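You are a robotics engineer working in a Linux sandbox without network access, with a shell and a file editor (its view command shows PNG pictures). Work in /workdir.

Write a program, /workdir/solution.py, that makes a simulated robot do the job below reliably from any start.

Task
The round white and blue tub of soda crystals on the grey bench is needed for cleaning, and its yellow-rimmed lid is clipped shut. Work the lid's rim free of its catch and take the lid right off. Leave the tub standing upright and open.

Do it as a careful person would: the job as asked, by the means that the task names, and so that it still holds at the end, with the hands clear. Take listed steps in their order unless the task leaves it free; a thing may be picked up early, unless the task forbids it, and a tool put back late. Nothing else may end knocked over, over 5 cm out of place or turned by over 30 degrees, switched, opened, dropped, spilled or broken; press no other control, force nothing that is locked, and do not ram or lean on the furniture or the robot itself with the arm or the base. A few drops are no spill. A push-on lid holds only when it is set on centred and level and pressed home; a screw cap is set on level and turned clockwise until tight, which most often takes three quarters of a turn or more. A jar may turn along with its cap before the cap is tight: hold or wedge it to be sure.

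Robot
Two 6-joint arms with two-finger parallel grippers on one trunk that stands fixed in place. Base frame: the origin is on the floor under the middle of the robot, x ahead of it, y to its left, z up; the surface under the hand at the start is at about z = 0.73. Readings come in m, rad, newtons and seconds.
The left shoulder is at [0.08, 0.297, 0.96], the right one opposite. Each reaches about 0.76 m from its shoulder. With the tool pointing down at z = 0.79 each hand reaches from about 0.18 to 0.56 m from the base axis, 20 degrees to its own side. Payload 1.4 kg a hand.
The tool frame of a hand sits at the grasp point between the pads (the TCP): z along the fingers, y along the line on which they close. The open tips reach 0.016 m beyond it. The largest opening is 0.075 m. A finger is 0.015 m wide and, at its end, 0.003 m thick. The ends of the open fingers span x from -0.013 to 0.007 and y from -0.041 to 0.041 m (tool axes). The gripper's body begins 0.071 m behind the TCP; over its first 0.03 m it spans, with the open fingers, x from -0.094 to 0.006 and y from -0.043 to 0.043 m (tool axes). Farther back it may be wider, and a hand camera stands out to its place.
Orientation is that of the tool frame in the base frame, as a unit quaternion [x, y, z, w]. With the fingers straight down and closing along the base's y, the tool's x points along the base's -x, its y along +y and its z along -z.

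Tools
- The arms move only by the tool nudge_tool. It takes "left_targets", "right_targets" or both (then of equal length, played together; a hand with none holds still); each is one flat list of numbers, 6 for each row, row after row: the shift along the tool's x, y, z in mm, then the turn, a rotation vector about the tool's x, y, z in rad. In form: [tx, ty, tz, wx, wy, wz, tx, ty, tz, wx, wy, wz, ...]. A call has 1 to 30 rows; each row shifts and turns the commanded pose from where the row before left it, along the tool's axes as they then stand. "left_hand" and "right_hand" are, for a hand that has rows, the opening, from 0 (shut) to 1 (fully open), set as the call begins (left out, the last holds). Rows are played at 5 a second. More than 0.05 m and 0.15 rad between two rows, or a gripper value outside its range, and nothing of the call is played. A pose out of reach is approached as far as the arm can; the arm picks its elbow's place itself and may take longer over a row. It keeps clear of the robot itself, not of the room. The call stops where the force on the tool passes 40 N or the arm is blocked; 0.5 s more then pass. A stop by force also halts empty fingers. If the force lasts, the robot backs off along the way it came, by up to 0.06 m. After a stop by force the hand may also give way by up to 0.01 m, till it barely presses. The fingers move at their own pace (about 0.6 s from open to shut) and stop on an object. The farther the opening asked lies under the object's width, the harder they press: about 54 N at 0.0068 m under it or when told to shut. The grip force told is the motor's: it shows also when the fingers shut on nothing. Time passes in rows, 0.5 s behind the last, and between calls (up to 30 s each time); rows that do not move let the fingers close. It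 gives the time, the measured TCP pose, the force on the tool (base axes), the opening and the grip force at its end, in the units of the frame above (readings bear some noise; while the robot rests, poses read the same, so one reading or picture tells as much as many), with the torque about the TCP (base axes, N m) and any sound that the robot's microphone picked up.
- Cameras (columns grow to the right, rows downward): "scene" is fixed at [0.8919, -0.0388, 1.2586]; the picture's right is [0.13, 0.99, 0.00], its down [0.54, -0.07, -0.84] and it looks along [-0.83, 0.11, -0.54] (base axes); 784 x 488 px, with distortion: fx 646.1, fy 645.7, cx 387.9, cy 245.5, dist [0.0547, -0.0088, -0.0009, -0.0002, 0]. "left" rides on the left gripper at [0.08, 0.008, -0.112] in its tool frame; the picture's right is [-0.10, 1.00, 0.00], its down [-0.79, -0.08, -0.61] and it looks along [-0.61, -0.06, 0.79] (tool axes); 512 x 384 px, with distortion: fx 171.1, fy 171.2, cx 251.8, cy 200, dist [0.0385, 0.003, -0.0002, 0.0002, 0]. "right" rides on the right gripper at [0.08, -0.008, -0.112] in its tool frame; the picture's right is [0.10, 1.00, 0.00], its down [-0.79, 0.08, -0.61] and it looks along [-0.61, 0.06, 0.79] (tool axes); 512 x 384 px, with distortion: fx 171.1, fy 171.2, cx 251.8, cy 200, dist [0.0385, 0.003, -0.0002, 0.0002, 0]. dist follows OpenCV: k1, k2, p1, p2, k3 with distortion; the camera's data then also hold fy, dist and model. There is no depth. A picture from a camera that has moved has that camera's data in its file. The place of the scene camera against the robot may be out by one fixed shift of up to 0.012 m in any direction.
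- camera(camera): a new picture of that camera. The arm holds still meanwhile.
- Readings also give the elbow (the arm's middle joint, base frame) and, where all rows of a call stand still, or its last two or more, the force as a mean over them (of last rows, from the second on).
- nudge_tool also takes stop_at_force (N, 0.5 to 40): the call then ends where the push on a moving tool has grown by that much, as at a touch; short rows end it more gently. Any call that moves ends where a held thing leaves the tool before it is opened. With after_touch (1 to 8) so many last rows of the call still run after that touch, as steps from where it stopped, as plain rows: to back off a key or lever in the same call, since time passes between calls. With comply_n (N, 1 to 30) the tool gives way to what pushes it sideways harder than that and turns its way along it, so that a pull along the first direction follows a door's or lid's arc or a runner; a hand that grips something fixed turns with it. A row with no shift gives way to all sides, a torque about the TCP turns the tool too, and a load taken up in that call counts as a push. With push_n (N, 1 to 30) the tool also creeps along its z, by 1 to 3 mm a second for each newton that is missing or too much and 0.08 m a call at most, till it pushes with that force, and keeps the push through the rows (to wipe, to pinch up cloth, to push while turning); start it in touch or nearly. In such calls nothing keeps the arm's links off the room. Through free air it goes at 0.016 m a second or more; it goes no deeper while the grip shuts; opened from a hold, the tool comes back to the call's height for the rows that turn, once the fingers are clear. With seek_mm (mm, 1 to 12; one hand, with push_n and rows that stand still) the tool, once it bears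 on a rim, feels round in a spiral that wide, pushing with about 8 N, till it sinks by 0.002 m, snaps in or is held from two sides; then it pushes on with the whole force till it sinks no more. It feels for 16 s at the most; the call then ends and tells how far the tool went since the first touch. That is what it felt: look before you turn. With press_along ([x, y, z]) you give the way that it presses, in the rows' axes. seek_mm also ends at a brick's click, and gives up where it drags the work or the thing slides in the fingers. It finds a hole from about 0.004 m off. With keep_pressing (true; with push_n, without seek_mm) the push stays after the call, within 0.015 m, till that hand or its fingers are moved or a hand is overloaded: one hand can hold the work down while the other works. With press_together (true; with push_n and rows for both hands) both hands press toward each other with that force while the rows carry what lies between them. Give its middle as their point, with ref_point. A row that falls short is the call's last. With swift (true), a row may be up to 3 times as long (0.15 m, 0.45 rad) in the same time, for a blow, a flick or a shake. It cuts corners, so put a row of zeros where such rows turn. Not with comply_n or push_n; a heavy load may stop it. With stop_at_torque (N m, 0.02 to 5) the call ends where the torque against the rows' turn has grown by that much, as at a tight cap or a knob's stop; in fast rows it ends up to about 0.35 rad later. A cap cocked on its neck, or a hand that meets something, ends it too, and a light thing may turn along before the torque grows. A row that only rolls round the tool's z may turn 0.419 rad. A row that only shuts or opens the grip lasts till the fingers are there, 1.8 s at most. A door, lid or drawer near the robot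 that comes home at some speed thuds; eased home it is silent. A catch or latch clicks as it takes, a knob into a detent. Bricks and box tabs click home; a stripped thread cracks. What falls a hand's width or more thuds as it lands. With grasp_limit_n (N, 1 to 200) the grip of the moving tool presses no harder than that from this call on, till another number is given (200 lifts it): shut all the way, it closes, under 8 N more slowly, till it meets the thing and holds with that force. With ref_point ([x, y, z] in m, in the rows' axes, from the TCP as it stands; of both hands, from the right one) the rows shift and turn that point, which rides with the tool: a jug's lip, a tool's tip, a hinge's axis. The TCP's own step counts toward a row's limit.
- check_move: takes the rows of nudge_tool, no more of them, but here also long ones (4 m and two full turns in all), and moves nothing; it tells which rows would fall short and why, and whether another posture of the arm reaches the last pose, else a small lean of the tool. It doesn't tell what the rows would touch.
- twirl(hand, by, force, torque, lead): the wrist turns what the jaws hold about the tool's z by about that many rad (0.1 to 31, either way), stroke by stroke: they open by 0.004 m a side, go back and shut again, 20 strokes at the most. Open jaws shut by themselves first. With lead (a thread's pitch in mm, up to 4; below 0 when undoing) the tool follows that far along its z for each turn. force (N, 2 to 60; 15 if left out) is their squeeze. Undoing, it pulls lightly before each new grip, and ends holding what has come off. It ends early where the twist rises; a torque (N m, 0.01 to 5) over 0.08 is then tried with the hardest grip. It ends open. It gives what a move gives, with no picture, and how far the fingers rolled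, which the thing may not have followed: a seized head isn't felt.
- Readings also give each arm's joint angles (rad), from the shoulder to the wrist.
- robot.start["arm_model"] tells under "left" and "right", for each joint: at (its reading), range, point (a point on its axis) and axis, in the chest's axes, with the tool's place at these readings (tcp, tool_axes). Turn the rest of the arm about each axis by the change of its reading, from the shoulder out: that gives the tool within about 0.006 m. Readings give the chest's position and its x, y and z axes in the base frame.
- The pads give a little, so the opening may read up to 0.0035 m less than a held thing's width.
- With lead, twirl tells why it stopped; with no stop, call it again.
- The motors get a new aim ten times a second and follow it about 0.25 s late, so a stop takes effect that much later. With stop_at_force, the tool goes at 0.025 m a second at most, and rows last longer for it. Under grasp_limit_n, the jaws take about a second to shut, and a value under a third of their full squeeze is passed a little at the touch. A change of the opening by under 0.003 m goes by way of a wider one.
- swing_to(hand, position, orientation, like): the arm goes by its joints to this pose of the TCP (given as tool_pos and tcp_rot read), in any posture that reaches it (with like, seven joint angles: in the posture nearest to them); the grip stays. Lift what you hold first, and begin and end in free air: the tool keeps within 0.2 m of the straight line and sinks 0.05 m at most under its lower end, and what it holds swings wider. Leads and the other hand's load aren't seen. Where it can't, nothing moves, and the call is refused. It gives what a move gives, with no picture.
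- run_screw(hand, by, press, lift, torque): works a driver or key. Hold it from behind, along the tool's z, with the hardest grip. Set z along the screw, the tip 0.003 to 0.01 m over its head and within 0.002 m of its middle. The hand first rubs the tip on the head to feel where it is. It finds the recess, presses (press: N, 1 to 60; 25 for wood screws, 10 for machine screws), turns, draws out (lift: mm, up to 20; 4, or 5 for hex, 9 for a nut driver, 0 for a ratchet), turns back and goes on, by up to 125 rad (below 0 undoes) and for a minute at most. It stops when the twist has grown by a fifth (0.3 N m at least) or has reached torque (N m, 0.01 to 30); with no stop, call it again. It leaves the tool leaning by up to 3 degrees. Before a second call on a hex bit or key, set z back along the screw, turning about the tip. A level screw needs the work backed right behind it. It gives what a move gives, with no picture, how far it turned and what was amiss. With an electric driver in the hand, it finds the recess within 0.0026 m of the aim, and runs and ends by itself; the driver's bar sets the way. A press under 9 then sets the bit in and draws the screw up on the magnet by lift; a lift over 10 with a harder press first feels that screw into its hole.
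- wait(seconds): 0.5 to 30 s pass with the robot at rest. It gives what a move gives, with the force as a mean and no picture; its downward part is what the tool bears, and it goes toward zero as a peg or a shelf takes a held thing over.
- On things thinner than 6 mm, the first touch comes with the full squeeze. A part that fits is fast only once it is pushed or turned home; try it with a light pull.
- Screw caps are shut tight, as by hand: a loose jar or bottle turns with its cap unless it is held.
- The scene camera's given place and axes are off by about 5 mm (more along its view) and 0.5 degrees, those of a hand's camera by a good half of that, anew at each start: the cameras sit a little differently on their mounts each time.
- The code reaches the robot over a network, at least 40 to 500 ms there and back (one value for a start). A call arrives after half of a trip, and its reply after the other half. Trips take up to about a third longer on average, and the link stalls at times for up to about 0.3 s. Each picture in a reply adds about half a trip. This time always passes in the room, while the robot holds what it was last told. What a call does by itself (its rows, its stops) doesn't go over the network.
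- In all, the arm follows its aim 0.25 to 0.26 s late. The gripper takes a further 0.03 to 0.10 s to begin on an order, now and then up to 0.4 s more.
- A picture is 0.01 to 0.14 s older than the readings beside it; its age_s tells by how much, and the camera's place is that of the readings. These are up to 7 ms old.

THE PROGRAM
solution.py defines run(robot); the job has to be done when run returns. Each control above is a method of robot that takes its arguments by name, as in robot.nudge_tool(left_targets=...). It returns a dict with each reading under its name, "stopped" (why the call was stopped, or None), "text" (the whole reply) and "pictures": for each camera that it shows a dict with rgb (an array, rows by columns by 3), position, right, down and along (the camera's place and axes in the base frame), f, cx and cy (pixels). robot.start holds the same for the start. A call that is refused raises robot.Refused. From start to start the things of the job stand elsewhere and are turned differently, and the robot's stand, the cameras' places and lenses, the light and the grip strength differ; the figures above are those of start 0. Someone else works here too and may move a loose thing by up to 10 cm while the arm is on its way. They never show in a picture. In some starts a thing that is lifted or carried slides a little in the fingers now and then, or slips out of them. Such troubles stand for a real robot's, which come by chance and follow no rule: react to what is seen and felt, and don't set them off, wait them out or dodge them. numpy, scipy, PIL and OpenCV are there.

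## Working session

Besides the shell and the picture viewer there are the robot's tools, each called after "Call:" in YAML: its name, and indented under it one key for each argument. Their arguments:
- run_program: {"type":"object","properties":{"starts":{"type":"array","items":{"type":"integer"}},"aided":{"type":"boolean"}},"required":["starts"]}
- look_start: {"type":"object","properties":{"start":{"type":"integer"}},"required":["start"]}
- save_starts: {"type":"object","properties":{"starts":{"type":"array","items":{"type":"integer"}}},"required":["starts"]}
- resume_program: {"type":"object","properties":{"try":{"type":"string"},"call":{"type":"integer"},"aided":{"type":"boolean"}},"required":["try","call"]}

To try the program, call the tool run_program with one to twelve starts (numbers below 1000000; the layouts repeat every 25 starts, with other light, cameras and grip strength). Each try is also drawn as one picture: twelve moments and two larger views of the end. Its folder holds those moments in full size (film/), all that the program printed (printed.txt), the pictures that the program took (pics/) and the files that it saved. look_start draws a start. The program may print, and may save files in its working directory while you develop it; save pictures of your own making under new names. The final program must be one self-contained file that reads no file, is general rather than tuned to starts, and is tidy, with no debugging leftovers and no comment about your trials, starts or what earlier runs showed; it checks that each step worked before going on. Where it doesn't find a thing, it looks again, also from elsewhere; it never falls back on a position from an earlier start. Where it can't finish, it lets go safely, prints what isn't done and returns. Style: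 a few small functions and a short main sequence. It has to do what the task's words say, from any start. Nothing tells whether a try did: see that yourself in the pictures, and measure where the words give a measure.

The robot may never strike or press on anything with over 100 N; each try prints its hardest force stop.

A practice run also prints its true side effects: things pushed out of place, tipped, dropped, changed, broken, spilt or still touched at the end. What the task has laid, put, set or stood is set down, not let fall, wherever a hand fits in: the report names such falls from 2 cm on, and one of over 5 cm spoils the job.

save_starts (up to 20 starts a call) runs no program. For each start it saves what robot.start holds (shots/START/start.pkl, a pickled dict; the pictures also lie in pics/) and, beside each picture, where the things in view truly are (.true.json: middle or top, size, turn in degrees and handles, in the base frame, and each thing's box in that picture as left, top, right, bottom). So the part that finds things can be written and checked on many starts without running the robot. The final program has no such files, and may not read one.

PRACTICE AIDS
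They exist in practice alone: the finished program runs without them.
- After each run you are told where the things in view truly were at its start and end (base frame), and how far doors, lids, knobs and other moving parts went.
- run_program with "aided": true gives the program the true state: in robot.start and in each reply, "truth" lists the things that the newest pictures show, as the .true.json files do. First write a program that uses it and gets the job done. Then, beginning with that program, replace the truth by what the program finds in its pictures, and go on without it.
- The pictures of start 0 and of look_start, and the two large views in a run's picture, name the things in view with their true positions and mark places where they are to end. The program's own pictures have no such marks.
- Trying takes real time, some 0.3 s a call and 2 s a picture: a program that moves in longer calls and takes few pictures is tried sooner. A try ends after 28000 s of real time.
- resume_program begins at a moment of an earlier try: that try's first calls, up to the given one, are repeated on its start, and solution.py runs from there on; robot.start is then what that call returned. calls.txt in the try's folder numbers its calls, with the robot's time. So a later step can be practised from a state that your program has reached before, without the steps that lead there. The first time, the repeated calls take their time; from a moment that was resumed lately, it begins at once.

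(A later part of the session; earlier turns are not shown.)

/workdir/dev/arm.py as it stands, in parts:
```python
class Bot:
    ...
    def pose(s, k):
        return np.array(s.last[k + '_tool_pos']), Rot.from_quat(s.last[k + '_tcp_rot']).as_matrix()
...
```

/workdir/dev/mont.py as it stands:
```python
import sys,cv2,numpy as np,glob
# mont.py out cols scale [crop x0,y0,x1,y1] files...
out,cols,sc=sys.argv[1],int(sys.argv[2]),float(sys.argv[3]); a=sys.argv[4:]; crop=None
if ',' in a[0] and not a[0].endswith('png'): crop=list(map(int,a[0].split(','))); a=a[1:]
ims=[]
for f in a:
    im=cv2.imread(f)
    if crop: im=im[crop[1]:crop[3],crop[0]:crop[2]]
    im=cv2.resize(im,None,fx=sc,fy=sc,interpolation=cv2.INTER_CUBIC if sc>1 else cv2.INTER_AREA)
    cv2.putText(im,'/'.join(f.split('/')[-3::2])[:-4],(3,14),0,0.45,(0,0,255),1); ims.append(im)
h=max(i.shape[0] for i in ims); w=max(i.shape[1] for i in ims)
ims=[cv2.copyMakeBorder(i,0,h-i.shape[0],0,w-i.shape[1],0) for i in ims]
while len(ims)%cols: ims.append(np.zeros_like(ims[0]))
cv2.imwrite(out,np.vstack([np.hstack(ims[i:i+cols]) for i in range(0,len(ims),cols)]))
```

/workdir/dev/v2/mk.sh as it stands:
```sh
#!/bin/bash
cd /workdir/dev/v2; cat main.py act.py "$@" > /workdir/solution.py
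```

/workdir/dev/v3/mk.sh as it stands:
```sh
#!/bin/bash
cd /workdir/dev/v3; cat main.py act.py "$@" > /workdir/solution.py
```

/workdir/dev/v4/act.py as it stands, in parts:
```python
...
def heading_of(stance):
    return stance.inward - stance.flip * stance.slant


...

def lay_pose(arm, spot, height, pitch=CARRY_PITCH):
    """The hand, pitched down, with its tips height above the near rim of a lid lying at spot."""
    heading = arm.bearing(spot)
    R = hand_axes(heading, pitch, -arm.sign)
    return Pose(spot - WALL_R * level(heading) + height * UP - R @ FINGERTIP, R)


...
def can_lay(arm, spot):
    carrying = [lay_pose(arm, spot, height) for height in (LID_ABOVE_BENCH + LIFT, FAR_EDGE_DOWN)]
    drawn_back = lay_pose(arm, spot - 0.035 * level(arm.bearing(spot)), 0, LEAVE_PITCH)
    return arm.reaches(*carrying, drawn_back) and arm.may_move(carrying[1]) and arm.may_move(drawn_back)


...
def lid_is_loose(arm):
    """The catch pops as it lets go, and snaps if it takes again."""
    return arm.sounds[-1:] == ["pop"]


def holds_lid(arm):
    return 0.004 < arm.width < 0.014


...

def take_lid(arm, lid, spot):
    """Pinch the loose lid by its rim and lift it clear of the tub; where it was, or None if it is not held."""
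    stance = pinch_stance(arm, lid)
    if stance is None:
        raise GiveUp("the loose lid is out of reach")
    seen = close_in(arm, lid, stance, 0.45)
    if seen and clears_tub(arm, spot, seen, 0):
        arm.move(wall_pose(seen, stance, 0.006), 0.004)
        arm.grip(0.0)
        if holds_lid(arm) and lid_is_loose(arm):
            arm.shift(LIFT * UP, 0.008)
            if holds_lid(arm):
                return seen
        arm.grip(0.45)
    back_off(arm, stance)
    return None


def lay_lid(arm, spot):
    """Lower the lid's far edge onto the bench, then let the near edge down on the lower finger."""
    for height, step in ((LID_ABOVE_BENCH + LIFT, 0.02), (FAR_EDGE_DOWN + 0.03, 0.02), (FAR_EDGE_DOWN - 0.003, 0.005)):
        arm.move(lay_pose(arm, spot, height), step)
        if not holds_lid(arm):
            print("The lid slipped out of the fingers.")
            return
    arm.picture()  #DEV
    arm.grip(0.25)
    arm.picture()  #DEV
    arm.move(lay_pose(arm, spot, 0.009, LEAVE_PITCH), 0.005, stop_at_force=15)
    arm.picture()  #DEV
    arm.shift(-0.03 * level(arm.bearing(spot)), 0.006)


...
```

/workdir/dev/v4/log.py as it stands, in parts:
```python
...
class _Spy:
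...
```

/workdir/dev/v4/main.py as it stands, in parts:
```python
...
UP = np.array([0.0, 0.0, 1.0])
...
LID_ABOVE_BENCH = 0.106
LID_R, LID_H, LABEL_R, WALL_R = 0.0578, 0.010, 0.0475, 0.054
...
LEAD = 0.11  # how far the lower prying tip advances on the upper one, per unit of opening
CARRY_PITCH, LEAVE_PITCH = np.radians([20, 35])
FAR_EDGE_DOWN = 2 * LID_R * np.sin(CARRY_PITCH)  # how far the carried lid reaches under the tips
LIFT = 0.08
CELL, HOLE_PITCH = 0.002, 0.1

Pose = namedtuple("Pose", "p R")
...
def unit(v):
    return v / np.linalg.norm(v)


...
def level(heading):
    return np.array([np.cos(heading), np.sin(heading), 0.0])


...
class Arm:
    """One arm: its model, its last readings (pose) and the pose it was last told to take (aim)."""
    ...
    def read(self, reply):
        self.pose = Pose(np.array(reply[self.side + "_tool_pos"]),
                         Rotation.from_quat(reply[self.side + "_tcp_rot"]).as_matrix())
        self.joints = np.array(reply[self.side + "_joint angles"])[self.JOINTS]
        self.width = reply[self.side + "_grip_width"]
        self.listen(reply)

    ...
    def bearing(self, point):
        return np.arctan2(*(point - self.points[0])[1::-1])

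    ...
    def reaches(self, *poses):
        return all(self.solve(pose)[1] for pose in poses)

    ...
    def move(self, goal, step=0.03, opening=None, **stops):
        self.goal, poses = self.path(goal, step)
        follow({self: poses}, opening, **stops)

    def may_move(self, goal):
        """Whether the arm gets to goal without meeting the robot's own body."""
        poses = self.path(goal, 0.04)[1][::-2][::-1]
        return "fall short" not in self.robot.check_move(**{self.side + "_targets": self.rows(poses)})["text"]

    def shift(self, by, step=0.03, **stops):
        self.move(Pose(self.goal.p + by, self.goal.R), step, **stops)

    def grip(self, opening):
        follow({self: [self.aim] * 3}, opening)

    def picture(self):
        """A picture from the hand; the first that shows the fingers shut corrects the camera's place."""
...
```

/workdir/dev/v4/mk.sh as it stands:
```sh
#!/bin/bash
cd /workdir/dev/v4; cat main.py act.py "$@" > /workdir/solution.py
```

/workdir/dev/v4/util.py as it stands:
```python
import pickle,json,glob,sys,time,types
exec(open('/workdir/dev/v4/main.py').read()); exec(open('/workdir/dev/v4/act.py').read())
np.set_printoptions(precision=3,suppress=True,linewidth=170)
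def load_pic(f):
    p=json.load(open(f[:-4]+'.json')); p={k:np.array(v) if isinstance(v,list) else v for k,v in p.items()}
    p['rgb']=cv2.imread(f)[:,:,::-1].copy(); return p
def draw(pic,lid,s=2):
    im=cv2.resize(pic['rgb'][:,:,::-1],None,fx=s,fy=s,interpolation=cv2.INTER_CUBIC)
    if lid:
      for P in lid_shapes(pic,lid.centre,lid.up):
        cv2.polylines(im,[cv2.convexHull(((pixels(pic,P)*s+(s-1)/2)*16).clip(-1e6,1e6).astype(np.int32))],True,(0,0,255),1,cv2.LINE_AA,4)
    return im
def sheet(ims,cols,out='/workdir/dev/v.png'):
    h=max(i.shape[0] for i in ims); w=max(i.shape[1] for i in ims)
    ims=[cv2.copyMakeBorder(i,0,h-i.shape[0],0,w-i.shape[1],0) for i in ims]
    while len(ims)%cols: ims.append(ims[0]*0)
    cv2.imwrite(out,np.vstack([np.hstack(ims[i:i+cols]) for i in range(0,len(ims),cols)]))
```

```bash
cd /workdir; for r in 037_start311 038_start304; do echo $r; paste -d' ' - - < <(tail -n +2 runs/$r/log.txt | sed -E 's/ q \[.*//; s/camera left tub \[[^]]*\] y\S+ t[0-9]+//; s/ l [0-9] rows//'); done
```

```text
037_start311
2 t=57.2 [523.1  41.4 847.3] F [4.5, 0.2, -7.1] w 0.0085 56.3 3  lid [0.561, -0.013, 0.841] y-77 t5
4 t=58.2 [522.4  41.2 848.6] F [4.5, -0.6, -5.6] w 0.0085 57.5 5  lid [0.56, -0.013, 0.842] y-77 t4
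6 t=59.1 [522.1  41.2 852.1] F [2.7, 1.2, -3.7] w 0.0085 57.0 7  lid [0.56, -0.013, 0.846] y-77 t4
8 t=60.1 [522.6  39.9 858. ] F [5.0, -0.2, -5.4] w 0.0085 56.9 9  lid [0.56, -0.014, 0.852] y-77 t4
10 t=61.0 [522.6  40.6 863.8] F [3.3, -0.4, -4.6] w 0.0085 57.3 11  lid [0.56, -0.014, 0.858] y-77 t4
12 t=62.0 [522.5  40.1 866.2] F [2.3, 0.1, -3.6] w 0.0085 57.4 13  lid [0.56, -0.014, 0.86] y-77 t4
14 t=63.0 [522.1  40.3 870.4] F [5.1, -0.5, -4.9] w 0.0085 56.9 15  lid [0.559, -0.014, 0.864] y-77 t4
16 t=63.9 [522.9  40.1 875.7] F [2.7, 0.1, -4.1] w 0.0085 57.0 17  lid [0.56, -0.014, 0.869] y-77 t4
18 t=64.9 [521.8  40.2 878. ] F [1.0, -0.5, -3.4] w 0.0085 57.1 19  lid [0.559, -0.014, 0.872] y-77 t4
20 t=65.8 [522.6  40.4 880.7] F [1.7, 0.4, -3.0] w 0.0085 57.0 21  lid [0.56, -0.014, 0.875] y-77 t4
22 t=66.8 [523.5  39.8 885.5] F [4.0, 0.3, -3.8] w 0.0085 57.2 23  lid [0.561, -0.014, 0.879] y-77 t4
24 t=67.8 [523.4  39.4 889.1] F [3.9, -0.8, -3.2] w 0.0085 57.3 25  lid [0.561, -0.015, 0.883] y-77 t4
26 t=68.7 [523.2  39.7 893.6] F [2.4, 0.6, -2.5] w 0.0085 57.0 27  lid [0.561, -0.015, 0.887] y-77 t4
28 t=69.7 [522.5  39.6 897.7] F [2.2, 1.0, -2.7] w 0.0085 56.9 29  lid [0.56, -0.014, 0.891] y-77 t4
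038_start304
2 t=61.3 [564.2 110.6 835.5] F [-2.6, 1.3, 1.0] w 0.0084 54.1 3  lid [0.615, 0.052, 0.843] y124 t8
4 t=62.4 [564.2 110.4 836.4] F [2.8, 0.3, -3.3] w 0.0084 53.3 5  lid [0.615, 0.052, 0.843] y124 t8
6 t=63.6 [563.9 110.3 841.8] F [2.2, -0.1, -4.2] w 0.0084 54.2 7  lid [0.614, 0.052, 0.849] y124 t8
8 t=64.8 [563.4 110.5 845. ] F [1.3, 1.0, -4.1] w 0.0084 53.5 9  lid [0.614, 0.052, 0.852] y124 t7
10 t=65.9 [564.9 109.7 850.6] F [2.7, -1.1, -2.8] w 0.0084 53.8 11  lid [0.615, 0.051, 0.857] y124 t7
12 t=67.0 [564.  110.  854.5] F [2.4, 1.3, -4.3] w 0.0084 54.3 13  lid [0.615, 0.051, 0.861] y124 t7
14 t=68.2 [564.5 109.7 857.7] F [3.2, -0.3, -2.9] w 0.0084 54.0 15  lid [0.615, 0.051, 0.864] y124 t7
16 t=69.3 [564.6 109.6 861.6] F [3.4, 0.5, -3.5] w 0.0084 54.0 17  lid [0.615, 0.051, 0.868] y124 t7
18 t=70.5 [565.1 109.5 865.7] F [3.8, 0.2, -3.2] w 0.0084 53.6 19  lid [0.615, 0.051, 0.872] y124 t7
20 t=71.6 [564.6 109.8 870.4] F [2.5, -0.2, -3.9] w 0.0084 54.2 21  lid [0.615, 0.051, 0.876] y124 t7
22 t=72.8 [564.5 109.7 874.1] F [2.8, 1.0, -3.7] w 0.0084 53.7 23  lid [0.615, 0.051, 0.88] y124 t7
24 t=73.9 [564.2 109.6 877.2] F [3.2, 0.4, -4.3] w 0.0084 54.3 25  lid [0.615, 0.05, 0.884] y124 t6
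26 t=75.1 [564.5 110.  881.9] F [2.5, -0.6, -2.9] w 0.0084 54.1 27  lid [0.615, 0.05, 0.888] y124 t6
28 t=76.2 [565.  109.5 885.3] F [2.3, -0.1, -4.2] w 0.0084 54.0 29  lid [0.615, 0.05, 0.891] y124 t6
```

```bash
cd /workdir; cat > dev/v4/x4.py <<'E'

def run(robot):
    robot = _Spy(robot)
    sounds = []
    left = Arm(robot, "left", sounds)
    way = unit(left.pose.R[:, 2] * [1, 1, 0])
    left.picture()
    left.shift(0.016 * UP, 0.004)
    left.shift(-0.025 * way, 0.005)
    left.shift(-0.012 * UP, 0.004)
    left.picture()
    left.grip(0.45)
    left.picture()
    left.shift(0.02 * way - 0.003 * UP, 0.005)
    left.picture()
    left.grip(0.0)
    left.picture()
    left.shift(0.08 * UP, 0.008)
    left.picture()
    for i in range(5):
        left.shift(0.05 * UP * (-1) ** (i + 1), 0.012)
        left.picture()
E
dev/v4/mk.sh log.py x4.py
```

```text
(no output)
```

Call:
resume_program:
  try: "035_start311"
  call: 37
  aided: true

```text
start 311: the program ran to its end; ended at 78 s after 23 calls; force stops 0; side effects: soda tub/cap is still touched; picture: runs/039_start311/film.png
truly, at the start (base frame, m): soda crystals tub middle [0.556, -0.004, 0.784], turned -76.0 degrees; aluminium blank middle [0.451, -0.314, 0.771], turned -135.0 degrees; aluminium blank middle [0.512, -0.253, 0.771], turned -135.0 degrees; blank rack middle [0.499, -0.301, 0.741], turned -135.0 degrees; aluminium blank middle [0.547, -0.289, 0.771], turned -135.0 degrees; light switch middle [0.405, -0.483, 0.782], turned to 60.0 degrees (shut 0.0, open 60.0); lid middle [0.556, -0.004, 0.836], turned -76.0 degrees; main switch middle [0.455, -0.537, 0.795], turned to 90.0 degrees (shut 0.0, open 90.0); vice switch middle [0.356, -0.533, 0.782], turned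 to 0.0 degrees (shut 0.0, open 60.0); program switch middle [0.303, -0.586, 0.782], turned to 0.0 degrees (shut 0.0, open 60.0); milled heart middle [0.668, -0.134, 0.743], turned -138.0 degrees; parts tray middle [0.669, -0.132, 0.739], turned -134.0 degrees; table button middle [0.253, -0.637, 0.775], slid to -0.0 (shut 0.0, open 0.004); reset button middle [0.221, -0.669, 0.775], slid to -0.0 (shut 0.0, open 0.004)
truly, at the end (base frame, m): soda crystals tub middle [0.561, -0.013, 0.784], turned -77.0 degrees; lid middle [0.545, 0.003, 0.859], turned -80.0 degrees; light switch middle [0.405, -0.483, 0.782], turned to 60.0 degrees (shut 0.0, open 60.0); milled heart middle [0.668, -0.134, 0.743], turned -138.0 degrees; milled heart middle [0.715, -0.087, 0.743], turned -131.0 degrees; parts tray middle [0.669, -0.132, 0.739], turned -134.0 degrees; vice switch middle [0.356, -0.533, 0.782], turned to 0.0 degrees (shut 0.0, open 60.0); program switch middle [0.303, -0.586, 0.782], turned to 0.0 degrees (shut 0.0, open 60.0); aluminium blank middle [0.451, -0.314, 0.771], turned -135.0 degrees; main switch middle [0.455, -0.537, 0.795], turned to 90.0 degrees (shut 0.0, open 90.0); aluminium blank middle [0.512, -0.253, 0.771], turned -135.0 degrees; table button middle [0.253, -0.637, 0.775], slid to -0.0 (shut 0.0, open 0.004); chip brush middle [0.846, 0.074, 0.738], turned -131.0 degrees; blank rack middle [0.499, -0.301, 0.741], turned -135.0 degrees; aluminium blank middle [0.547, -0.289, 0.771], turned -135.0 degrees; reset button middle [0.221, -0.669, 0.775], slid to -0.0 (shut 0.0, open 0.004)
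truly, parts that move: light switch turns from 0 (shut) to 60 (open) degrees: 60 at the start, 60 to 60 on the way, 60 at the end; main switch turns from 0 (shut) to 90 (open) degrees: 90 at the start, 90 to 90 on the way, 90 at the end; vice switch turns from 0 (shut) to 60 (open) degrees: 0 at the start, 0 to 0 on the way, 0 at the end; program switch turns from 0 (shut) to 60 (open) degrees: 0 at the start, 0 to 0 on the way, 0 at the end; table button slides from 0 (shut) to 4 (open) mm: -0 at the start, -0 to -0 on the way, -0 at the end; reset button slides from 0 (shut) to 4 (open) mm: -0 at the start, -0 to -0 on the way, -0 at the end
```

```bash
cd /workdir; r=$(ls -d runs/*_start311 | tail -1); sed -E 's/ q \[[^]]*\]//; s/ l [0-9]+ rows//' $r/log.txt | cut -c1-200; python3 dev/mont.py /tmp/m.png 5 1.3 150,40,390,260 $(ls $r/c0*.jpg | head -10)
```

```text
1 camera left tub [0.561, -0.012, 0.784] y-77 t0 lid [0.561, -0.012, 0.841] y-77 t5
2 t=57.8 [523.8  41.5 856.9] F [3.0, 0.3, -4.6] w 0.0085 56.3
3 t=59.6 [511.1  59.1 855.6] F [2.9, -0.5, -3.8] w 0.0085 57.0
4 t=61.5 [512.3  59.7 846.3] F [-2.3, 0.0, 3.6] w 0.0085 56.4
5 camera left tub [0.561, -0.012, 0.784] y-77 t0 lid [0.549, 0.003, 0.842] y-78 t4
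6 t=63.0 [512.4  59.7 846.4] F [-1.0, 0.3, 3.2] w 0.0333 0.0
7 camera left tub [0.561, -0.012, 0.784] y-77 t0 lid [0.549, 0.003, 0.84] y-78 t7
8 t=64.8 [520.5  41.7 843.8] F [0.0, 1.9, 2.1] w 0.0333 0.0
9 camera left tub [0.561, -0.012, 0.784] y-77 t0 lid [0.549, 0.003, 0.84] y-78 t7
10 t=66.3 [521.6  41.2 850.1] F [-0.4, 0.8, 2.6] w 0.0085 57.1
11 camera left tub [0.561, -0.013, 0.784] y-77 t0 lid [0.55, 0.002, 0.842] y-78 t2
12 t=69.3 [522.2  43.5 921.8] F [2.7, -1.3, -3.0] w 0.0081 57.4
13 camera left tub [0.561, -0.013, 0.784] y-77 t0 lid [0.548, 0.003, 0.911] y-78 t1
14 t=71.1 [520.8  43.8 871.9] F [-3.2, 1.9, 3.1] w 0.0081 57.2
15 camera left tub [0.561, -0.013, 0.784] y-77 t0 lid [0.547, 0.003, 0.862] y-78 t1
16 t=72.8 [521.4  42.8 922.6] F [3.3, -0.2, -3.3] w 0.0081 56.6
17 camera left tub [0.561, -0.013, 0.784] y-77 t0 lid [0.548, 0.003, 0.912] y-78 t1
18 t=74.6 [520.   43.6 870.3] F [-2.8, 1.7, 3.0] w 0.0081 57.2
19 camera left tub [0.561, -0.013, 0.784] y-77 t0 lid [0.547, 0.003, 0.86] y-78 t1
20 t=76.4 [521.1  42.6 920.1] F [3.8, -0.2, -4.2] w 0.0081 56.7
21 camera left tub [0.561, -0.013, 0.784] y-77 t0 lid [0.546, 0.003, 0.908] y-80 t3
22 t=78.1 [520.4  43.1 870.7] F [-2.7, -0.1, 3.4] w 0.0081 57.3
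23 camera left tub [0.561, -0.013, 0.784] y-77 t0 lid [0.545, 0.003, 0.859] y-80 t3
```

View /tmp/m.png

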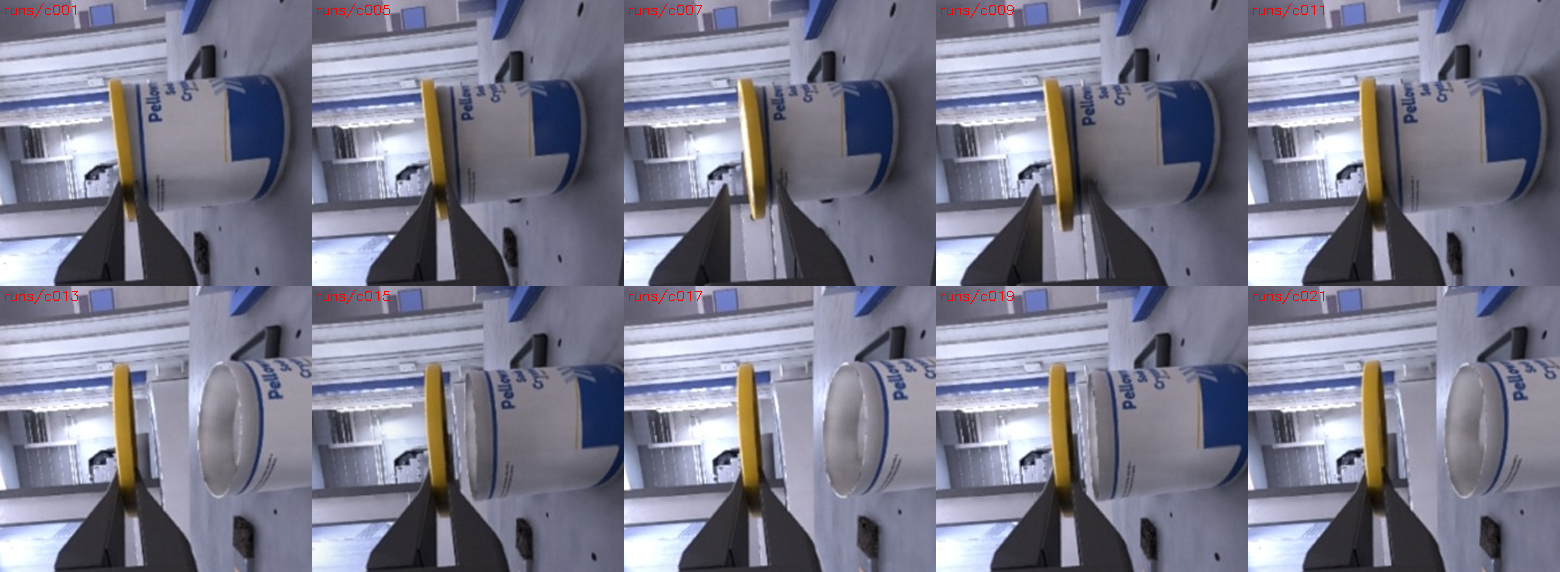

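```bash
cd /workdir/dev/v4; python3 - <<'E'
m=open('main.py').read(); a=open('act.py').read()
def sub(s,old,new):
    assert s.count(old)==1,(old,s.count(old)); return s.replace(old,new)
m=sub(m,'''CARRY_PITCH, LEAVE_PITCH = np.radians([20, 35])
FAR_EDGE_DOWN = 2 * LID_R * np.sin(CARRY_PITCH)  # how far the carried lid reaches under the tips
LIFT = 0.08
''','''HOLD, LIFT = 0.022, 0.08  # how deep the carried lid lies in the fingers, and how far it is lifted
LAY_PITCH, LEAVE_PITCH = np.radians([20, 35])
FAR_EDGE_DOWN = (2 * LID_R - HOLD) * np.sin(LAY_PITCH)  # how far the tilted lid reaches under the tips
''')
a=sub(a,'''def lay_pose(arm, spot, height, pitch=CARRY_PITCH):
    """The hand, pitched down, with its tips height above the near rim of a lid lying at spot."""''','''def lay_pose(arm, spot, height, pitch=LAY_PITCH):
    """The hand, pitched down, with its tips height above where it would hold a lid lying at spot."""''')
a=sub(a,'Pose(spot - WALL_R * level(heading) + height','Pose(spot - (LID_R - HOLD) * level(heading) + height')
a=sub(a,'''    carrying = [lay_pose(arm, spot, height) for height in (LID_ABOVE_BENCH + LIFT, FAR_EDGE_DOWN)]
    drawn_back = lay_pose(arm, spot - 0.035 * level(arm.bearing(spot)), 0, LEAVE_PITCH)
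    return arm.reaches(*carrying, drawn_back) and arm.may_move(carrying[1]) and arm.may_move(drawn_back)
''','''    lowest = [lay_pose(arm, spot, FAR_EDGE_DOWN), lay_pose(arm, spot - 0.05 * level(arm.bearing(spot)), 0, LEAVE_PITCH)]
    return arm.reaches(lay_pose(arm, spot, LID_ABOVE_BENCH + LIFT, 0), *lowest) and all(map(arm.may_move, lowest))
''')
a=sub(a,'''def take_lid(arm, lid, spot):''','''def deepen_hold(arm, stance):
    """Draw the pinched lid part of the way off, rest it on the tub's brim and take hold further in."""
    way, clear = level(heading_of(stance)), 0.018 + 2 * LID_R * np.sin(stance.pitch)
    for by in (clear * UP, -0.025 * way, (0.004 - clear) * UP):
        arm.shift(by, 0.005)
    arm.picture()  #DEV
    arm.grip(0.45)
    arm.shift(0.02 * way - 0.003 * UP, 0.005)
    arm.grip(0.0)
    arm.picture()  #DEV


def take_lid(arm, lid, spot):''')
a=sub(a,'''        if holds_lid(arm) and lid_is_loose(arm):
            arm.shift(LIFT * UP, 0.008)
''','''        if holds_lid(arm) and lid_is_loose(arm):
            deepen_hold(arm, stance)
        if holds_lid(arm) and lid_is_loose(arm):
            arm.shift(LIFT * UP, 0.008)
''')
a=sub(a,'''    for height, step in ((LID_ABOVE_BENCH + LIFT, 0.02), (FAR_EDGE_DOWN + 0.03, 0.02), (FAR_EDGE_DOWN - 0.003, 0.005)):
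        arm.move(lay_pose(arm, spot, height), step)
''','''    for height, pitch, step in ((LID_ABOVE_BENCH + LIFT, 0, 0.02), (FAR_EDGE_DOWN + 0.03, LAY_PITCH, 0.02),
                                (FAR_EDGE_DOWN + 0.002, LAY_PITCH, 0.005)):
        arm.move(lay_pose(arm, spot, height, pitch), step)
''')
a=sub(a,'arm.grip(0.25)','arm.grip(0.4)')
a=sub(a,'lay_pose(arm, spot, 0.009, LEAVE_PITCH)','lay_pose(arm, spot, 0.0135, LEAVE_PITCH)')
a=sub(a,'arm.shift(-0.03 * level(arm.bearing(spot)), 0.006)','arm.shift(-0.045 * level(arm.bearing(spot)), 0.006)\n    arm.picture()  #DEV')
open('main.py','w').write(m); open('act.py','w').write(a)
E
cat > /tmp/a.py <<'E'
exec(open('/workdir/dev/v4/util.py').read())
S=pickle.load(open('/workdir/shots/4/start.pkl','rb')); rb=types.SimpleNamespace(start=S); A=Arm(rb,'left',[])
for r in np.arange(.40,.80,.02):
    spot=np.r_[A.points[0][:2]+r*level(-.7)[:2],.73]
    print(f'{r:.2f}',*[int(A.reaches(p)) for p in (lay_pose(A,spot,.186,0),lay_pose(A,spot,FAR_EDGE_DOWN),lay_pose(A,spot-.05*level(-.7),0,LEAVE_PITCH))],end=' | ')
E
python3 /tmp/a.py; ./mk.sh log.py
```

```text
0.40 0 0 0 | 0.42 0 0 0 | 0.44 0 0 1 | 0.46 0 0 1 | 0.48 0 0 1 | 0.50 0 1 1 | 0.52 0 1 1 | 0.54 0 1 1 | 0.56 1 1 1 | 0.58 1 1 1 | 0.60 1 1 1 | 0.62 1 1 1 | 0.64 1 1 1 | 0.66 1 1 1 | 0.68 1 1 1 | 0.70 1 1 1 | 0.72 1 1 1 | 0.74 1 1 1 | 0.76 1 1 1 | 0.78 1 1 1 | 
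```

```bash
cd /workdir/dev/v4; sed -i 's/arm.reaches(lay_pose(arm, spot, LID_ABOVE_BENCH + LIFT, 0), \*lowest)/arm.reaches(lay_pose(arm, spot, LID_ABOVE_BENCH + LIFT), *lowest)/' act.py; ./mk.sh log.py
```

```text
(no output)
```

Call:
run_program:
  starts: [311,301,302,306]
  aided: true

```text
start 311: the program ran to its end; ended at 89 s after 61 calls; force stops 0; side effects: none; picture: runs/040_start311/film.png
truly, at the start (base frame, m): soda crystals tub middle [0.556, -0.004, 0.784], turned -76.0 degrees; aluminium blank middle [0.451, -0.314, 0.771], turned -135.0 degrees; aluminium blank middle [0.512, -0.253, 0.771], turned -135.0 degrees; blank rack middle [0.499, -0.301, 0.741], turned -135.0 degrees; aluminium blank middle [0.547, -0.289, 0.771], turned -135.0 degrees; light switch middle [0.405, -0.483, 0.782], turned to 60.0 degrees (shut 0.0, open 60.0); lid middle [0.556, -0.004, 0.836], turned -76.0 degrees; main switch middle [0.455, -0.537, 0.795], turned to 90.0 degrees (shut 0.0, open 90.0); vice switch middle [0.356, -0.533, 0.782], turned to 0.0 degrees (shut 0.0, open 60.0); program switch middle [0.303, -0.586, 0.782], turned to 0.0 degrees (shut 0.0, open 60.0); milled heart middle [0.668, -0.134, 0.743], turned -138.0 degrees; parts tray middle [0.669, -0.132, 0.739], turned -134.0 degrees; table button middle [0.253, -0.637, 0.775], slid to -0.0 (shut 0.0, open 0.004); reset button middle [0.221, -0.669, 0.775], slid to -0.0 (shut 0.0, open 0.004)
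truly, at the end (base frame, m): soda crystals tub middle [0.561, -0.013, 0.784], turned -77.0 degrees; light switch middle [0.405, -0.483, 0.782], turned to 60.0 degrees (shut 0.0, open 60.0); vice switch middle [0.356, -0.533, 0.782], turned to 0.0 degrees (shut 0.0, open 60.0); program switch middle [0.303, -0.586, 0.782], turned to 0.0 degrees (shut 0.0, open 60.0); aluminium blank middle [0.451, -0.314, 0.771], turned -135.0 degrees; main switch middle [0.455, -0.537, 0.795], turned to 90.0 degrees (shut 0.0, open 90.0); table button middle [0.253, -0.637, 0.775], slid to -0.0 (shut 0.0, open 0.004); lid middle [0.458, -0.155, 0.735], turned -62.0 degrees; blank rack middle [0.499, -0.301, 0.741], turned -135.0 degrees; aluminium blank middle [0.512, -0.253, 0.771], turned -135.0 degrees; aluminium blank middle [0.547, -0.289, 0.771], turned -135.0 degrees; reset button middle [0.221, -0.669, 0.775], slid to -0.0 (shut 0.0, open 0.004); stop button middle [0.189, -0.701, 0.775], slid to -0.0 (shut 0.0, open 0.004); milled heart middle [0.668, -0.134, 0.743], turned -138.0 degrees; parts tray middle [0.669, -0.132, 0.739], turned -134.0 degrees; milled heart middle [0.715, -0.087, 0.743], turned -131.0 degrees
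truly, parts that move: light switch turns from 0 (shut) to 60 (open) degrees: 60 at the start, 60 to 60 on the way, 60 at the end; main switch turns from 0 (shut) to 90 (open) degrees: 90 at the start, 90 to 90 on the way, 90 at the end; vice switch turns from 0 (shut) to 60 (open) degrees: 0 at the start, 0 to 0 on the way, 0 at the end; program switch turns from 0 (shut) to 60 (open) degrees: 0 at the start, 0 to 0 on the way, 0 at the end; table button slides from 0 (shut) to 4 (open) mm: -0 at the start, -0 to -0 on the way, -0 at the end; reset button slides from 0 (shut) to 4 (open) mm: -0 at the start, -0 to -0 on the way, -0 at the end; start button slides from 0 (shut) to 4 (open) mm: -0 at the start, -0 to -0 on the way, -0 at the end; emergency stop slides from 0 (shut) to 8 (open) mm: 0 at the start, 0 to 0 on the way, 0 at the end
The tub stands open and its lid lies on the bench.

start 301: the program ran to its end; ended at 96 s after 61 calls; force stops 0; side effects: none; picture: runs/040_start301/film.png
truly, at the start (base frame, m): soda crystals tub middle [0.615, 0.047, 0.784], turned -45.0 degrees; lid middle [0.615, 0.047, 0.836], turned -45.0 degrees; light switch middle [0.335, -0.412, 0.782], turned to 60.0 degrees (shut 0.0, open 60.0); aluminium blank middle [0.509, -0.371, 0.771], turned -135.0 degrees; aluminium blank middle [0.569, -0.311, 0.771], turned -135.0 degrees; vice switch middle [0.285, -0.462, 0.782], turned to 0.0 degrees (shut 0.0, open 60.0); main switch middle [0.385, -0.467, 0.795], turned to 90.0 degrees (shut 0.0, open 90.0); blank rack middle [0.557, -0.358, 0.741], turned -135.0 degrees; aluminium blank middle [0.604, -0.346, 0.771], turned -135.0 degrees; program switch middle [0.232, -0.515, 0.782], turned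 to 0.0 degrees (shut 0.0, open 60.0)
truly, at the end (base frame, m): soda crystals tub middle [0.621, 0.039, 0.784], turned -47.0 degrees; light switch middle [0.335, -0.412, 0.782], turned to 60.0 degrees (shut 0.0, open 60.0); vice switch middle [0.285, -0.462, 0.782], turned to 0.0 degrees (shut 0.0, open 60.0); main switch middle [0.385, -0.467, 0.795], turned to 90.0 degrees (shut 0.0, open 90.0); program switch middle [0.232, -0.515, 0.782], turned to 0.0 degrees (shut 0.0, open 60.0); lid middle [0.466, -0.056, 0.735], turned -32.0 degrees; aluminium blank middle [0.509, -0.371, 0.771], turned -135.0 degrees; table button middle [0.182, -0.567, 0.775], slid to -0.0 (shut 0.0, open 0.004); reset button middle [0.15, -0.598, 0.775], slid to -0.0 (shut 0.0, open 0.004); aluminium blank middle [0.569, -0.311, 0.771], turned -135.0 degrees; blank rack middle [0.557, -0.358, 0.741], turned -135.0 degrees; stop button middle [0.118, -0.63, 0.775], slid to -0.0 (shut 0.0, open 0.004); aluminium blank middle [0.604, -0.346, 0.771], turned -135.0 degrees; emergency stop middle [0.14, -0.708, 0.807], slid to 0.0 (shut 0.0, open 0.008); start button middle [0.087, -0.662, 0.775], slid to -0.0 (shut 0.0, open 0.004); milled heart middle [0.772, -0.144, 0.743], turned -131.0 degrees
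truly, parts that move: light switch turns from 0 (shut) to 60 (open) degrees: 60 at the start, 60 to 60 on the way, 60 at the end; vice switch turns from 0 (shut) to 60 (open) degrees: 0 at the start, 0 to 0 on the way, 0 at the end; main switch turns from 0 (shut) to 90 (open) degrees: 90 at the start, 90 to 90 on the way, 90 at the end; program switch turns from 0 (shut) to 60 (open) degrees: 0 at the start, 0 to 0 on the way, 0 at the end; table button slides from 0 (shut) to 4 (open) mm: -0 at the start, -0 to -0 on the way, -0 at the end; reset button slides from 0 (shut) to 4 (open) mm: -0 at the start, -0 to -0 on the way, -0 at the end; stop button slides from 0 (shut) to 4 (open) mm: -0 at the start, -0 to -0 on the way, -0 at the end; emergency stop slides from 0 (shut) to 8 (open) mm: 0 at the start, 0 to 0 on the way, 0 at the end
The tub stands open and its lid lies on the bench.

start 302: the program ran to its end; ended at 118 s after 63 calls; force stops 1, the hardest at 40 N; side effects: none; picture: runs/040_start302/film.png
truly, at the start (base frame, m): soda crystals tub middle [0.667, -0.081, 0.784], turned 65.0 degrees; light switch middle [0.335, -0.412, 0.782], turned to 60.0 degrees (shut 0.0, open 60.0); main switch middle [0.385, -0.467, 0.795], turned to 90.0 degrees (shut 0.0, open 90.0); vice switch middle [0.285, -0.462, 0.782], turned to 0.0 degrees (shut 0.0, open 60.0); aluminium blank middle [0.557, -0.419, 0.771], turned -135.0 degrees; lid middle [0.667, -0.081, 0.836], turned 65.0 degrees; aluminium blank middle [0.617, -0.359, 0.771], turned -135.0 degrees; program switch middle [0.232, -0.515, 0.782], turned to 0.0 degrees (shut 0.0, open 60.0); blank rack middle [0.605, -0.407, 0.741], turned -135.0 degrees; aluminium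 blank middle [0.652, -0.394, 0.771], turned -135.0 degrees; table button middle [0.182, -0.567, 0.775], slid to -0.0 (shut 0.0, open 0.004)
truly, at the end (base frame, m): soda crystals tub middle [0.669, -0.083, 0.784], turned 65.0 degrees; light switch middle [0.335, -0.412, 0.782], turned to 60.0 degrees (shut 0.0, open 60.0); vice switch middle [0.285, -0.462, 0.782], turned to 0.0 degrees (shut 0.0, open 60.0); main switch middle [0.385, -0.467, 0.795], turned to 90.0 degrees (shut 0.0, open 90.0); program switch middle [0.232, -0.515, 0.782], turned to 0.0 degrees (shut 0.0, open 60.0); table button middle [0.182, -0.567, 0.775], slid to -0.0 (shut 0.0, open 0.004); reset button middle [0.15, -0.598, 0.775], slid to -0.0 (shut 0.0, open 0.004); lid middle [0.74, 0.072, 0.735], turned 108.0 degrees; aluminium blank middle [0.557, -0.419, 0.771], turned -135.0 degrees; stop button middle [0.118, -0.63, 0.775], slid to -0.0 (shut 0.0, open 0.004); emergency stop middle [0.14, -0.708, 0.807], slid to 0.0 (shut 0.0, open 0.008); aluminium blank middle [0.617, -0.359, 0.771], turned -135.0 degrees; blank rack middle [0.605, -0.407, 0.741], turned -135.0 degrees; start button middle [0.087, -0.662, 0.775], slid to -0.0 (shut 0.0, open 0.004); aluminium blank middle [0.652, -0.394, 0.771], turned -135.0 degrees; milled heart middle [0.774, -0.239, 0.743], turned -138.0 degrees
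truly, parts that move: light switch turns from 0 (shut) to 60 (open) degrees: 60 at the start, 60 to 60 on the way, 60 at the end; main switch turns from 0 (shut) to 90 (open) degrees: 90 at the start, 90 to 90 on the way, 90 at the end; vice switch turns from 0 (shut) to 60 (open) degrees: 0 at the start, 0 to 0 on the way, 0 at the end; program switch turns from 0 (shut) to 60 (open) degrees: 0 at the start, 0 to 0 on the way, 0 at the end; table button slides from 0 (shut) to 4 (open) mm: -0 at the start, -0 to -0 on the way, -0 at the end; reset button slides from 0 (shut) to 4 (open) mm: -0 at the start, -0 to -0 on the way, -0 at the end; stop button slides from 0 (shut) to 4 (open) mm: -0 at the start, -0 to -0 on the way, -0 at the end; emergency stop slides from 0 (shut) to 8 (open) mm: 0 at the start, 0 to 0 on the way, 0 at the end
The tub stands open and its lid lies on the bench.

start 306: the program ran to its end; ended at 101 s after 61 calls; force stops 0; side effects: none; picture: runs/040_start306/film.png
truly, at the start (base frame, m): soda crystals tub middle [0.643, 0.011, 0.784], turned 39.0 degrees; light switch middle [0.441, -0.448, 0.782], turned to 60.0 degrees (shut 0.0, open 60.0); aluminium blank middle [0.575, -0.366, 0.771], turned -135.0 degrees; lid middle [0.643, 0.011, 0.836], turned 39.0 degrees; aluminium blank middle [0.635, -0.306, 0.771], turned -135.0 degrees; vice switch middle [0.391, -0.497, 0.782], turned to 0.0 degrees (shut 0.0, open 60.0); main switch middle [0.491, -0.502, 0.795], turned to 90.0 degrees (shut 0.0, open 90.0); blank rack middle [0.622, -0.354, 0.741], turned -135.0 degrees; aluminium blank middle [0.67, -0.341, 0.771], turned -135.0 degrees; program switch middle [0.338, -0.55, 0.782], turned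 to 0.0 degrees (shut 0.0, open 60.0)
truly, at the end (base frame, m): soda crystals tub middle [0.647, 0.005, 0.784], turned 39.0 degrees; vice switch middle [0.391, -0.497, 0.782], turned to 0.0 degrees (shut 0.0, open 60.0); light switch middle [0.441, -0.448, 0.782], turned to 60.0 degrees (shut 0.0, open 60.0); program switch middle [0.338, -0.55, 0.782], turned to 0.0 degrees (shut 0.0, open 60.0); main switch middle [0.491, -0.502, 0.795], turned to 90.0 degrees (shut 0.0, open 90.0); lid middle [0.496, -0.092, 0.735], turned 55.0 degrees; table button middle [0.288, -0.602, 0.775], slid to -0.0 (shut 0.0, open 0.004); reset button middle [0.256, -0.634, 0.775], slid to -0.0 (shut 0.0, open 0.004); aluminium blank middle [0.575, -0.366, 0.771], turned -135.0 degrees; stop button middle [0.224, -0.666, 0.775], slid to -0.0 (shut 0.0, open 0.004); start button middle [0.193, -0.697, 0.775], slid to -0.0 (shut 0.0, open 0.004); emergency stop middle [0.246, -0.744, 0.807], slid to 0.0 (shut 0.0, open 0.008); aluminium blank middle [0.635, -0.306, 0.771], turned -135.0 degrees; blank rack middle [0.622, -0.354, 0.741], turned -135.0 degrees; aluminium blank middle [0.67, -0.341, 0.771], turned -135.0 degrees; milled heart middle [0.791, -0.186, 0.743], turned -138.0 degrees
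truly, parts that move: light switch turns from 0 (shut) to 60 (open) degrees: 60 at the start, 60 to 60 on the way, 60 at the end; vice switch turns from 0 (shut) to 60 (open) degrees: 0 at the start, 0 to 0 on the way, 0 at the end; main switch turns from 0 (shut) to 90 (open) degrees: 90 at the start, 90 to 90 on the way, 90 at the end; program switch turns from 0 (shut) to 60 (open) degrees: 0 at the start, 0 to 0 on the way, 0 at the end; table button slides from 0 (shut) to 4 (open) mm: -0 at the start, -0 to -0 on the way, -0 at the end; reset button slides from 0 (shut) to 4 (open) mm: -0 at the start, -0 to -0 on the way, -0 at the end; stop button slides from 0 (shut) to 4 (open) mm: -0 at the start, -0 to -0 on the way, -0 at the end; start button slides from 0 (shut) to 4 (open) mm: -0 at the start, -0 to -0 on the way, -0 at the end
The tub stands open and its lid lies on the bench.
```

```bash
cd /workdir; python3 dev/sum.py 040
```

```text
== 040_start301
F.80 locate=Lid([617.9 50.4 836. ; 
 PRY F.80 g32.2/b13.7/s.73 g10.8/b21.3/s.72 | F.62 g34.9/b8.9/s.86 g7.8/b13.2/s.98 | <19:heard: pop> choose_spot=[465.5 -59.7 730. ]; 
 PINCH F.76 g31.2/b1.4/s.96 g8.6/b1.9/s.91 | [41:z0.842 t0] g6.3/b1.5/s.76 [45:z0.842 t0] g12.1/b3.2/s.86 take_lid=Lid([612.7 36.2 851.5; [50:z0.757 t23] [52:z0.752 t18] [54:z0.74 t6] [56:z0.735 t0] [59:z0.735 t0] F.98 lid_lies_on_bench=True; [61:z0.735 t0] tub_stands_open=True;
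== 040_start302
F.80 locate=Lid([660.3 -86.2 836. ; 
 PRY F.81 g29.6/b21.1/s.74 g8.8/b19.2/s.75 | F.53 g35.0/b7.2/s.95 g5.8/b11.7/s.99 | <19:heard: pop> choose_spot=[734.5 63.7 730. ]; 
 PINCH F.52 g28.8/b-4.6/s.96 g11.9/b1.4/s.97 | [41:z0.846 t5] g-0.6/b-0.2/s.82 [45:z0.842 t1] g-17.1/b0.8/s.80 take_lid=Lid([642.7 -83.2 864.4; [50:z0.761 t27] [52:z0.753 t18] [54:z0.747 t12] [56:z0.735 t0] [59:z0.735 t0] F- <60:stopped in row 1 (left hand): the force on the tool passed its limit at 40 N (the readings are from after the > [61:z0.735 t0] F.78 lid_lies_on_bench=True; [63:z0.735 t0] tub_stands_open=True;
== 040_start306
F.70 locate=Lid([653. 4.2 836. ; 
 PRY F.76 g30.0/b19.7/s.57 g6.9/b21.5/s.67 | F.69 g34.7/b11.6/s.98 g10.3/b12.5/s.97 | <19:heard: pop> choose_spot=[502.4 -95.1 730. ]; 
 PINCH F.83 g33.7/b2.6/s.97 g8.2/b0.9/s.98 | [41:z0.843 t4] g7.9/b2.4/s.75 [45:z0.842 t1] g4.4/b2.3/s.85 take_lid=Lid([648.1 0. 835.3; [50:z0.755 t21] [52:z0.75 t15] [54:z0.742 t7] [56:z0.735 t0] [59:z0.735 t0] F.98 lid_lies_on_bench=True; [61:z0.735 t0] tub_stands_open=True;
== 040_start311
F.79 locate=Lid([559. -6.3 836. ; 
 PRY F.78 g30.4/b19.0/s.76 g8.2/b23.0/s.73 | F.68 g34.9/b10.9/s.97 g9.0/b12.8/s.97 | <19:heard: pop> choose_spot=[ 454.7 -159.9 730. ]; 
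 PINCH F.76 g31.8/b2.0/s.97 g9.2/b-0.5/s.98 | [41:z0.842 t1] g6.3/b1.0/s.85 [45:z0.842 t0] g9.9/b3.0/s.86 take_lid=Lid([554.4 -17.2 850.5; [50:z0.757 t23] [52:z0.752 t18] [54:z0.741 t6] [56:z0.735 t0] [59:z0.735 t0] F.87 lid_lies_on_bench=True; [61:z0.735 t0] tub_stands_open=True;
```

```bash
cd /workdir; sed -n '39,100p' runs/040_start302/log.txt | cut -c1-330 | grep -v camera; python3 dev/mont.py /tmp/m.png 3 1.0 runs/040_start302/c0{27,50,54,56,59,61}.jpg
```

```text
  unclip -> (<<run_path>.Arm object at 0x7f8aebb2cc20> Lid([638.5 -80.3 861.7] [0. 0.] 0.99))
26 t=55.6 l 18 rows [ 491.9   15.1 1024.7] F [-7.9, 6.4, -8.3] w 0.0 45.5 q [0.58 0.84 0.48 1.31 1.57 0.  ]
28 check every row is in reach
29 check every row is in reach
  choose_spot -> [734.5  63.7 730. ]
  pinch_stance -> St(in -53 sl -11 p 0 c 0 -1)
30 t=61.6 l 16 rows [615.5  37.7 926.4] F [4.8, 0.0, 0.0] w 0.034 0.0 q [ 0.18  1.1   1.35 -0.88  0.63  1.56]
  find_lid -> Lid([648.3 -76.2 861.9] [-0.044  0.013] 0.52)
32 t=64.2 l 4 rows [599.8   9.1 860.6] F [-7.2, 1.4, 3.4] w 0.034 0.1 q [ 0.24  1.28  1.33 -1.09  0.69  1.57]
  geo gap 28.8 below -4.6 slant 4 lead -0.06 pitch 3.1 score 0.96
34 t=67.5 l 4 rows [603.4 -13.  855.7] F [-6.4, 2.9, 5.1] w 0.034 0.0 q [ 0.27  1.37  1.22 -1.14  0.72  1.58]
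  geo gap 11.9 below 1.4 slant 11 lead -0.00 pitch 0.1 score 0.97
  close_in -> Lid([642.7 -83.2 864.4] [-0.109  0.042] 0.97)
36 t=70.9 l 5 rows [613.  -25.  858.5] F [-7.4, 3.7, 3.8] w 0.034 0.1 q [ 0.29  1.41  1.12 -1.09  0.74  1.58]
37 t=72.7 l 3 rows [613.4 -25.5 855.9] F [-5.8, 3.8, 3.0] w 0.0083 59.1 q [ 0.29  1.41  1.12 -1.07  0.74  1.58]
38 t=74.9 l 6 rows [614.  -26.5 874.3] F [7.3, -0.8, -4.2] w 0.0083 58.9 q [ 0.3   1.35  1.16 -1.05  0.75  1.58]
39 t=77.1 l 6 rows [601.5  -5.8 872.5] F [6.2, -1.7, -3.7] w 0.0083 59.6 q [ 0.26  1.29  1.3  -1.13  0.71  1.58]
40 t=79.3 l 6 rows [601.6  -5.1 860.5] F [-4.1, 0.8, 2.2] w 0.0083 58.7 q [ 0.26  1.34  1.27 -1.16  0.71  1.59]
  geo gap -0.6 below -0.2 slant 11 lead -0.09 pitch 5.3 score 0.82
42 t=82.2 l 3 rows [601.8  -4.9 860.7] F [-1.9, 1.3, 1.3] w 0.0333 0.0 q [ 0.26  1.34  1.27 -1.16  0.71  1.59]
43 t=84.2 l 5 rows [610.2 -23.3 860.5] F [-6.2, 2.2, 4.1] w 0.0333 0.1 q [ 0.29  1.39  1.15 -1.1   0.74  1.59]
44 t=85.9 l 3 rows [610.5 -23.5 861.7] F [-2.8, 1.3, 1.8] w 0.0083 58.6 q [ 0.29  1.39  1.15 -1.1   0.74  1.59]
  geo gap -17.1 below 0.8 slant 12 lead 0.01 pitch -1.0 score 0.80
46 t=90.2 l 11 rows [611.1 -22.9 936. ] F [3.5, -0.6, -3.5] w 0.0082 59.0 q [ 0.29  1.17  1.27 -0.99  0.74  1.58]
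  take_lid -> Lid([642.7 -83.2 864.4] [-0.109  0.042] 0.97)
47 t=92.6 l 7 rows [683.9  77.7 936.3] F [5.2, -1.5, -2.4] w 0.0082 58.8 q [ 0.26  0.96  1.58 -0.96  1.49  1.57]
48 t=95.1 l 7 rows [685.3  80.1 823.7] F [-1.3, 0.3, -0.5] w 0.008 58.9 q [ 0.26  1.1   1.47 -0.65  1.5   1.54]
49 t=97.1 l 5 rows [688.2  75.9 809.8] F [-7.1, 2.1, 5.4] w 0.008 59.1 q [ 0.26  1.17  1.44 -0.72  1.49  1.54]
51 t=99.6 l 3 rows [686.1  75.4 803. ] F [-3.9, 1.9, 2.5] w 0.03 0.1 q [ 0.26  1.18  1.43 -0.71  1.49  1.54]
53 t=102.0 l 3 rows [688.9  77.2 787.8] F [-9.7, 2.1, 3.2] w 0.03 0.1 q [ 0.26  1.16  1.25 -0.24  1.51  1.53]
55 t=105.3 l 8 rows [643.5  92.1 778.3] F [6.3, -1.7, -2.8] w 0.03 0.0 q [ 0.25  1.03  1.56 -0.4   1.5   1.52]
  lay_lid -> None
57 t=108.1 l 5 rows [643.5  91.8 916. ] F [5.0, -1.7, -3.2] w 0.03 0.1 q [ 0.25  0.72  1.51 -0.04  1.5   1.52]
58 t=112.0 l 14 rows [ 631.1  100.7 1000.5] F [-9.3, 3.5, -2.9] w 0.0 45.5 q [0.34 0.97 0.44 0.96 1.57 0.  ]
  find_lid -> None
60 t=114.0 l 4 rows [613.3 105.6 956.8] F [-1.0, 0.4, -1.1] w 0.0 45.2 q [0.34 1.   0.51 1.02 1.57 0.  ] stopped in row 1 (left hand): the force on the tool passed its limit at 40 N (the readings are from after the stop); the commanded pose is now the measured one
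  find_lid -> Lid([749.   58.4 774.1] [-0.021  0.005] 0.78)
  lid_lies_on_bench -> True
62 t=117.3 l 6 rows [ 517.    -3.1 1011.5] F [4.9, -3.2, 2.8] w 0.0 0.0 q [0.59 0.87 0.5  1.18 1.57 0.  ]
  tub_stands_open -> True
```

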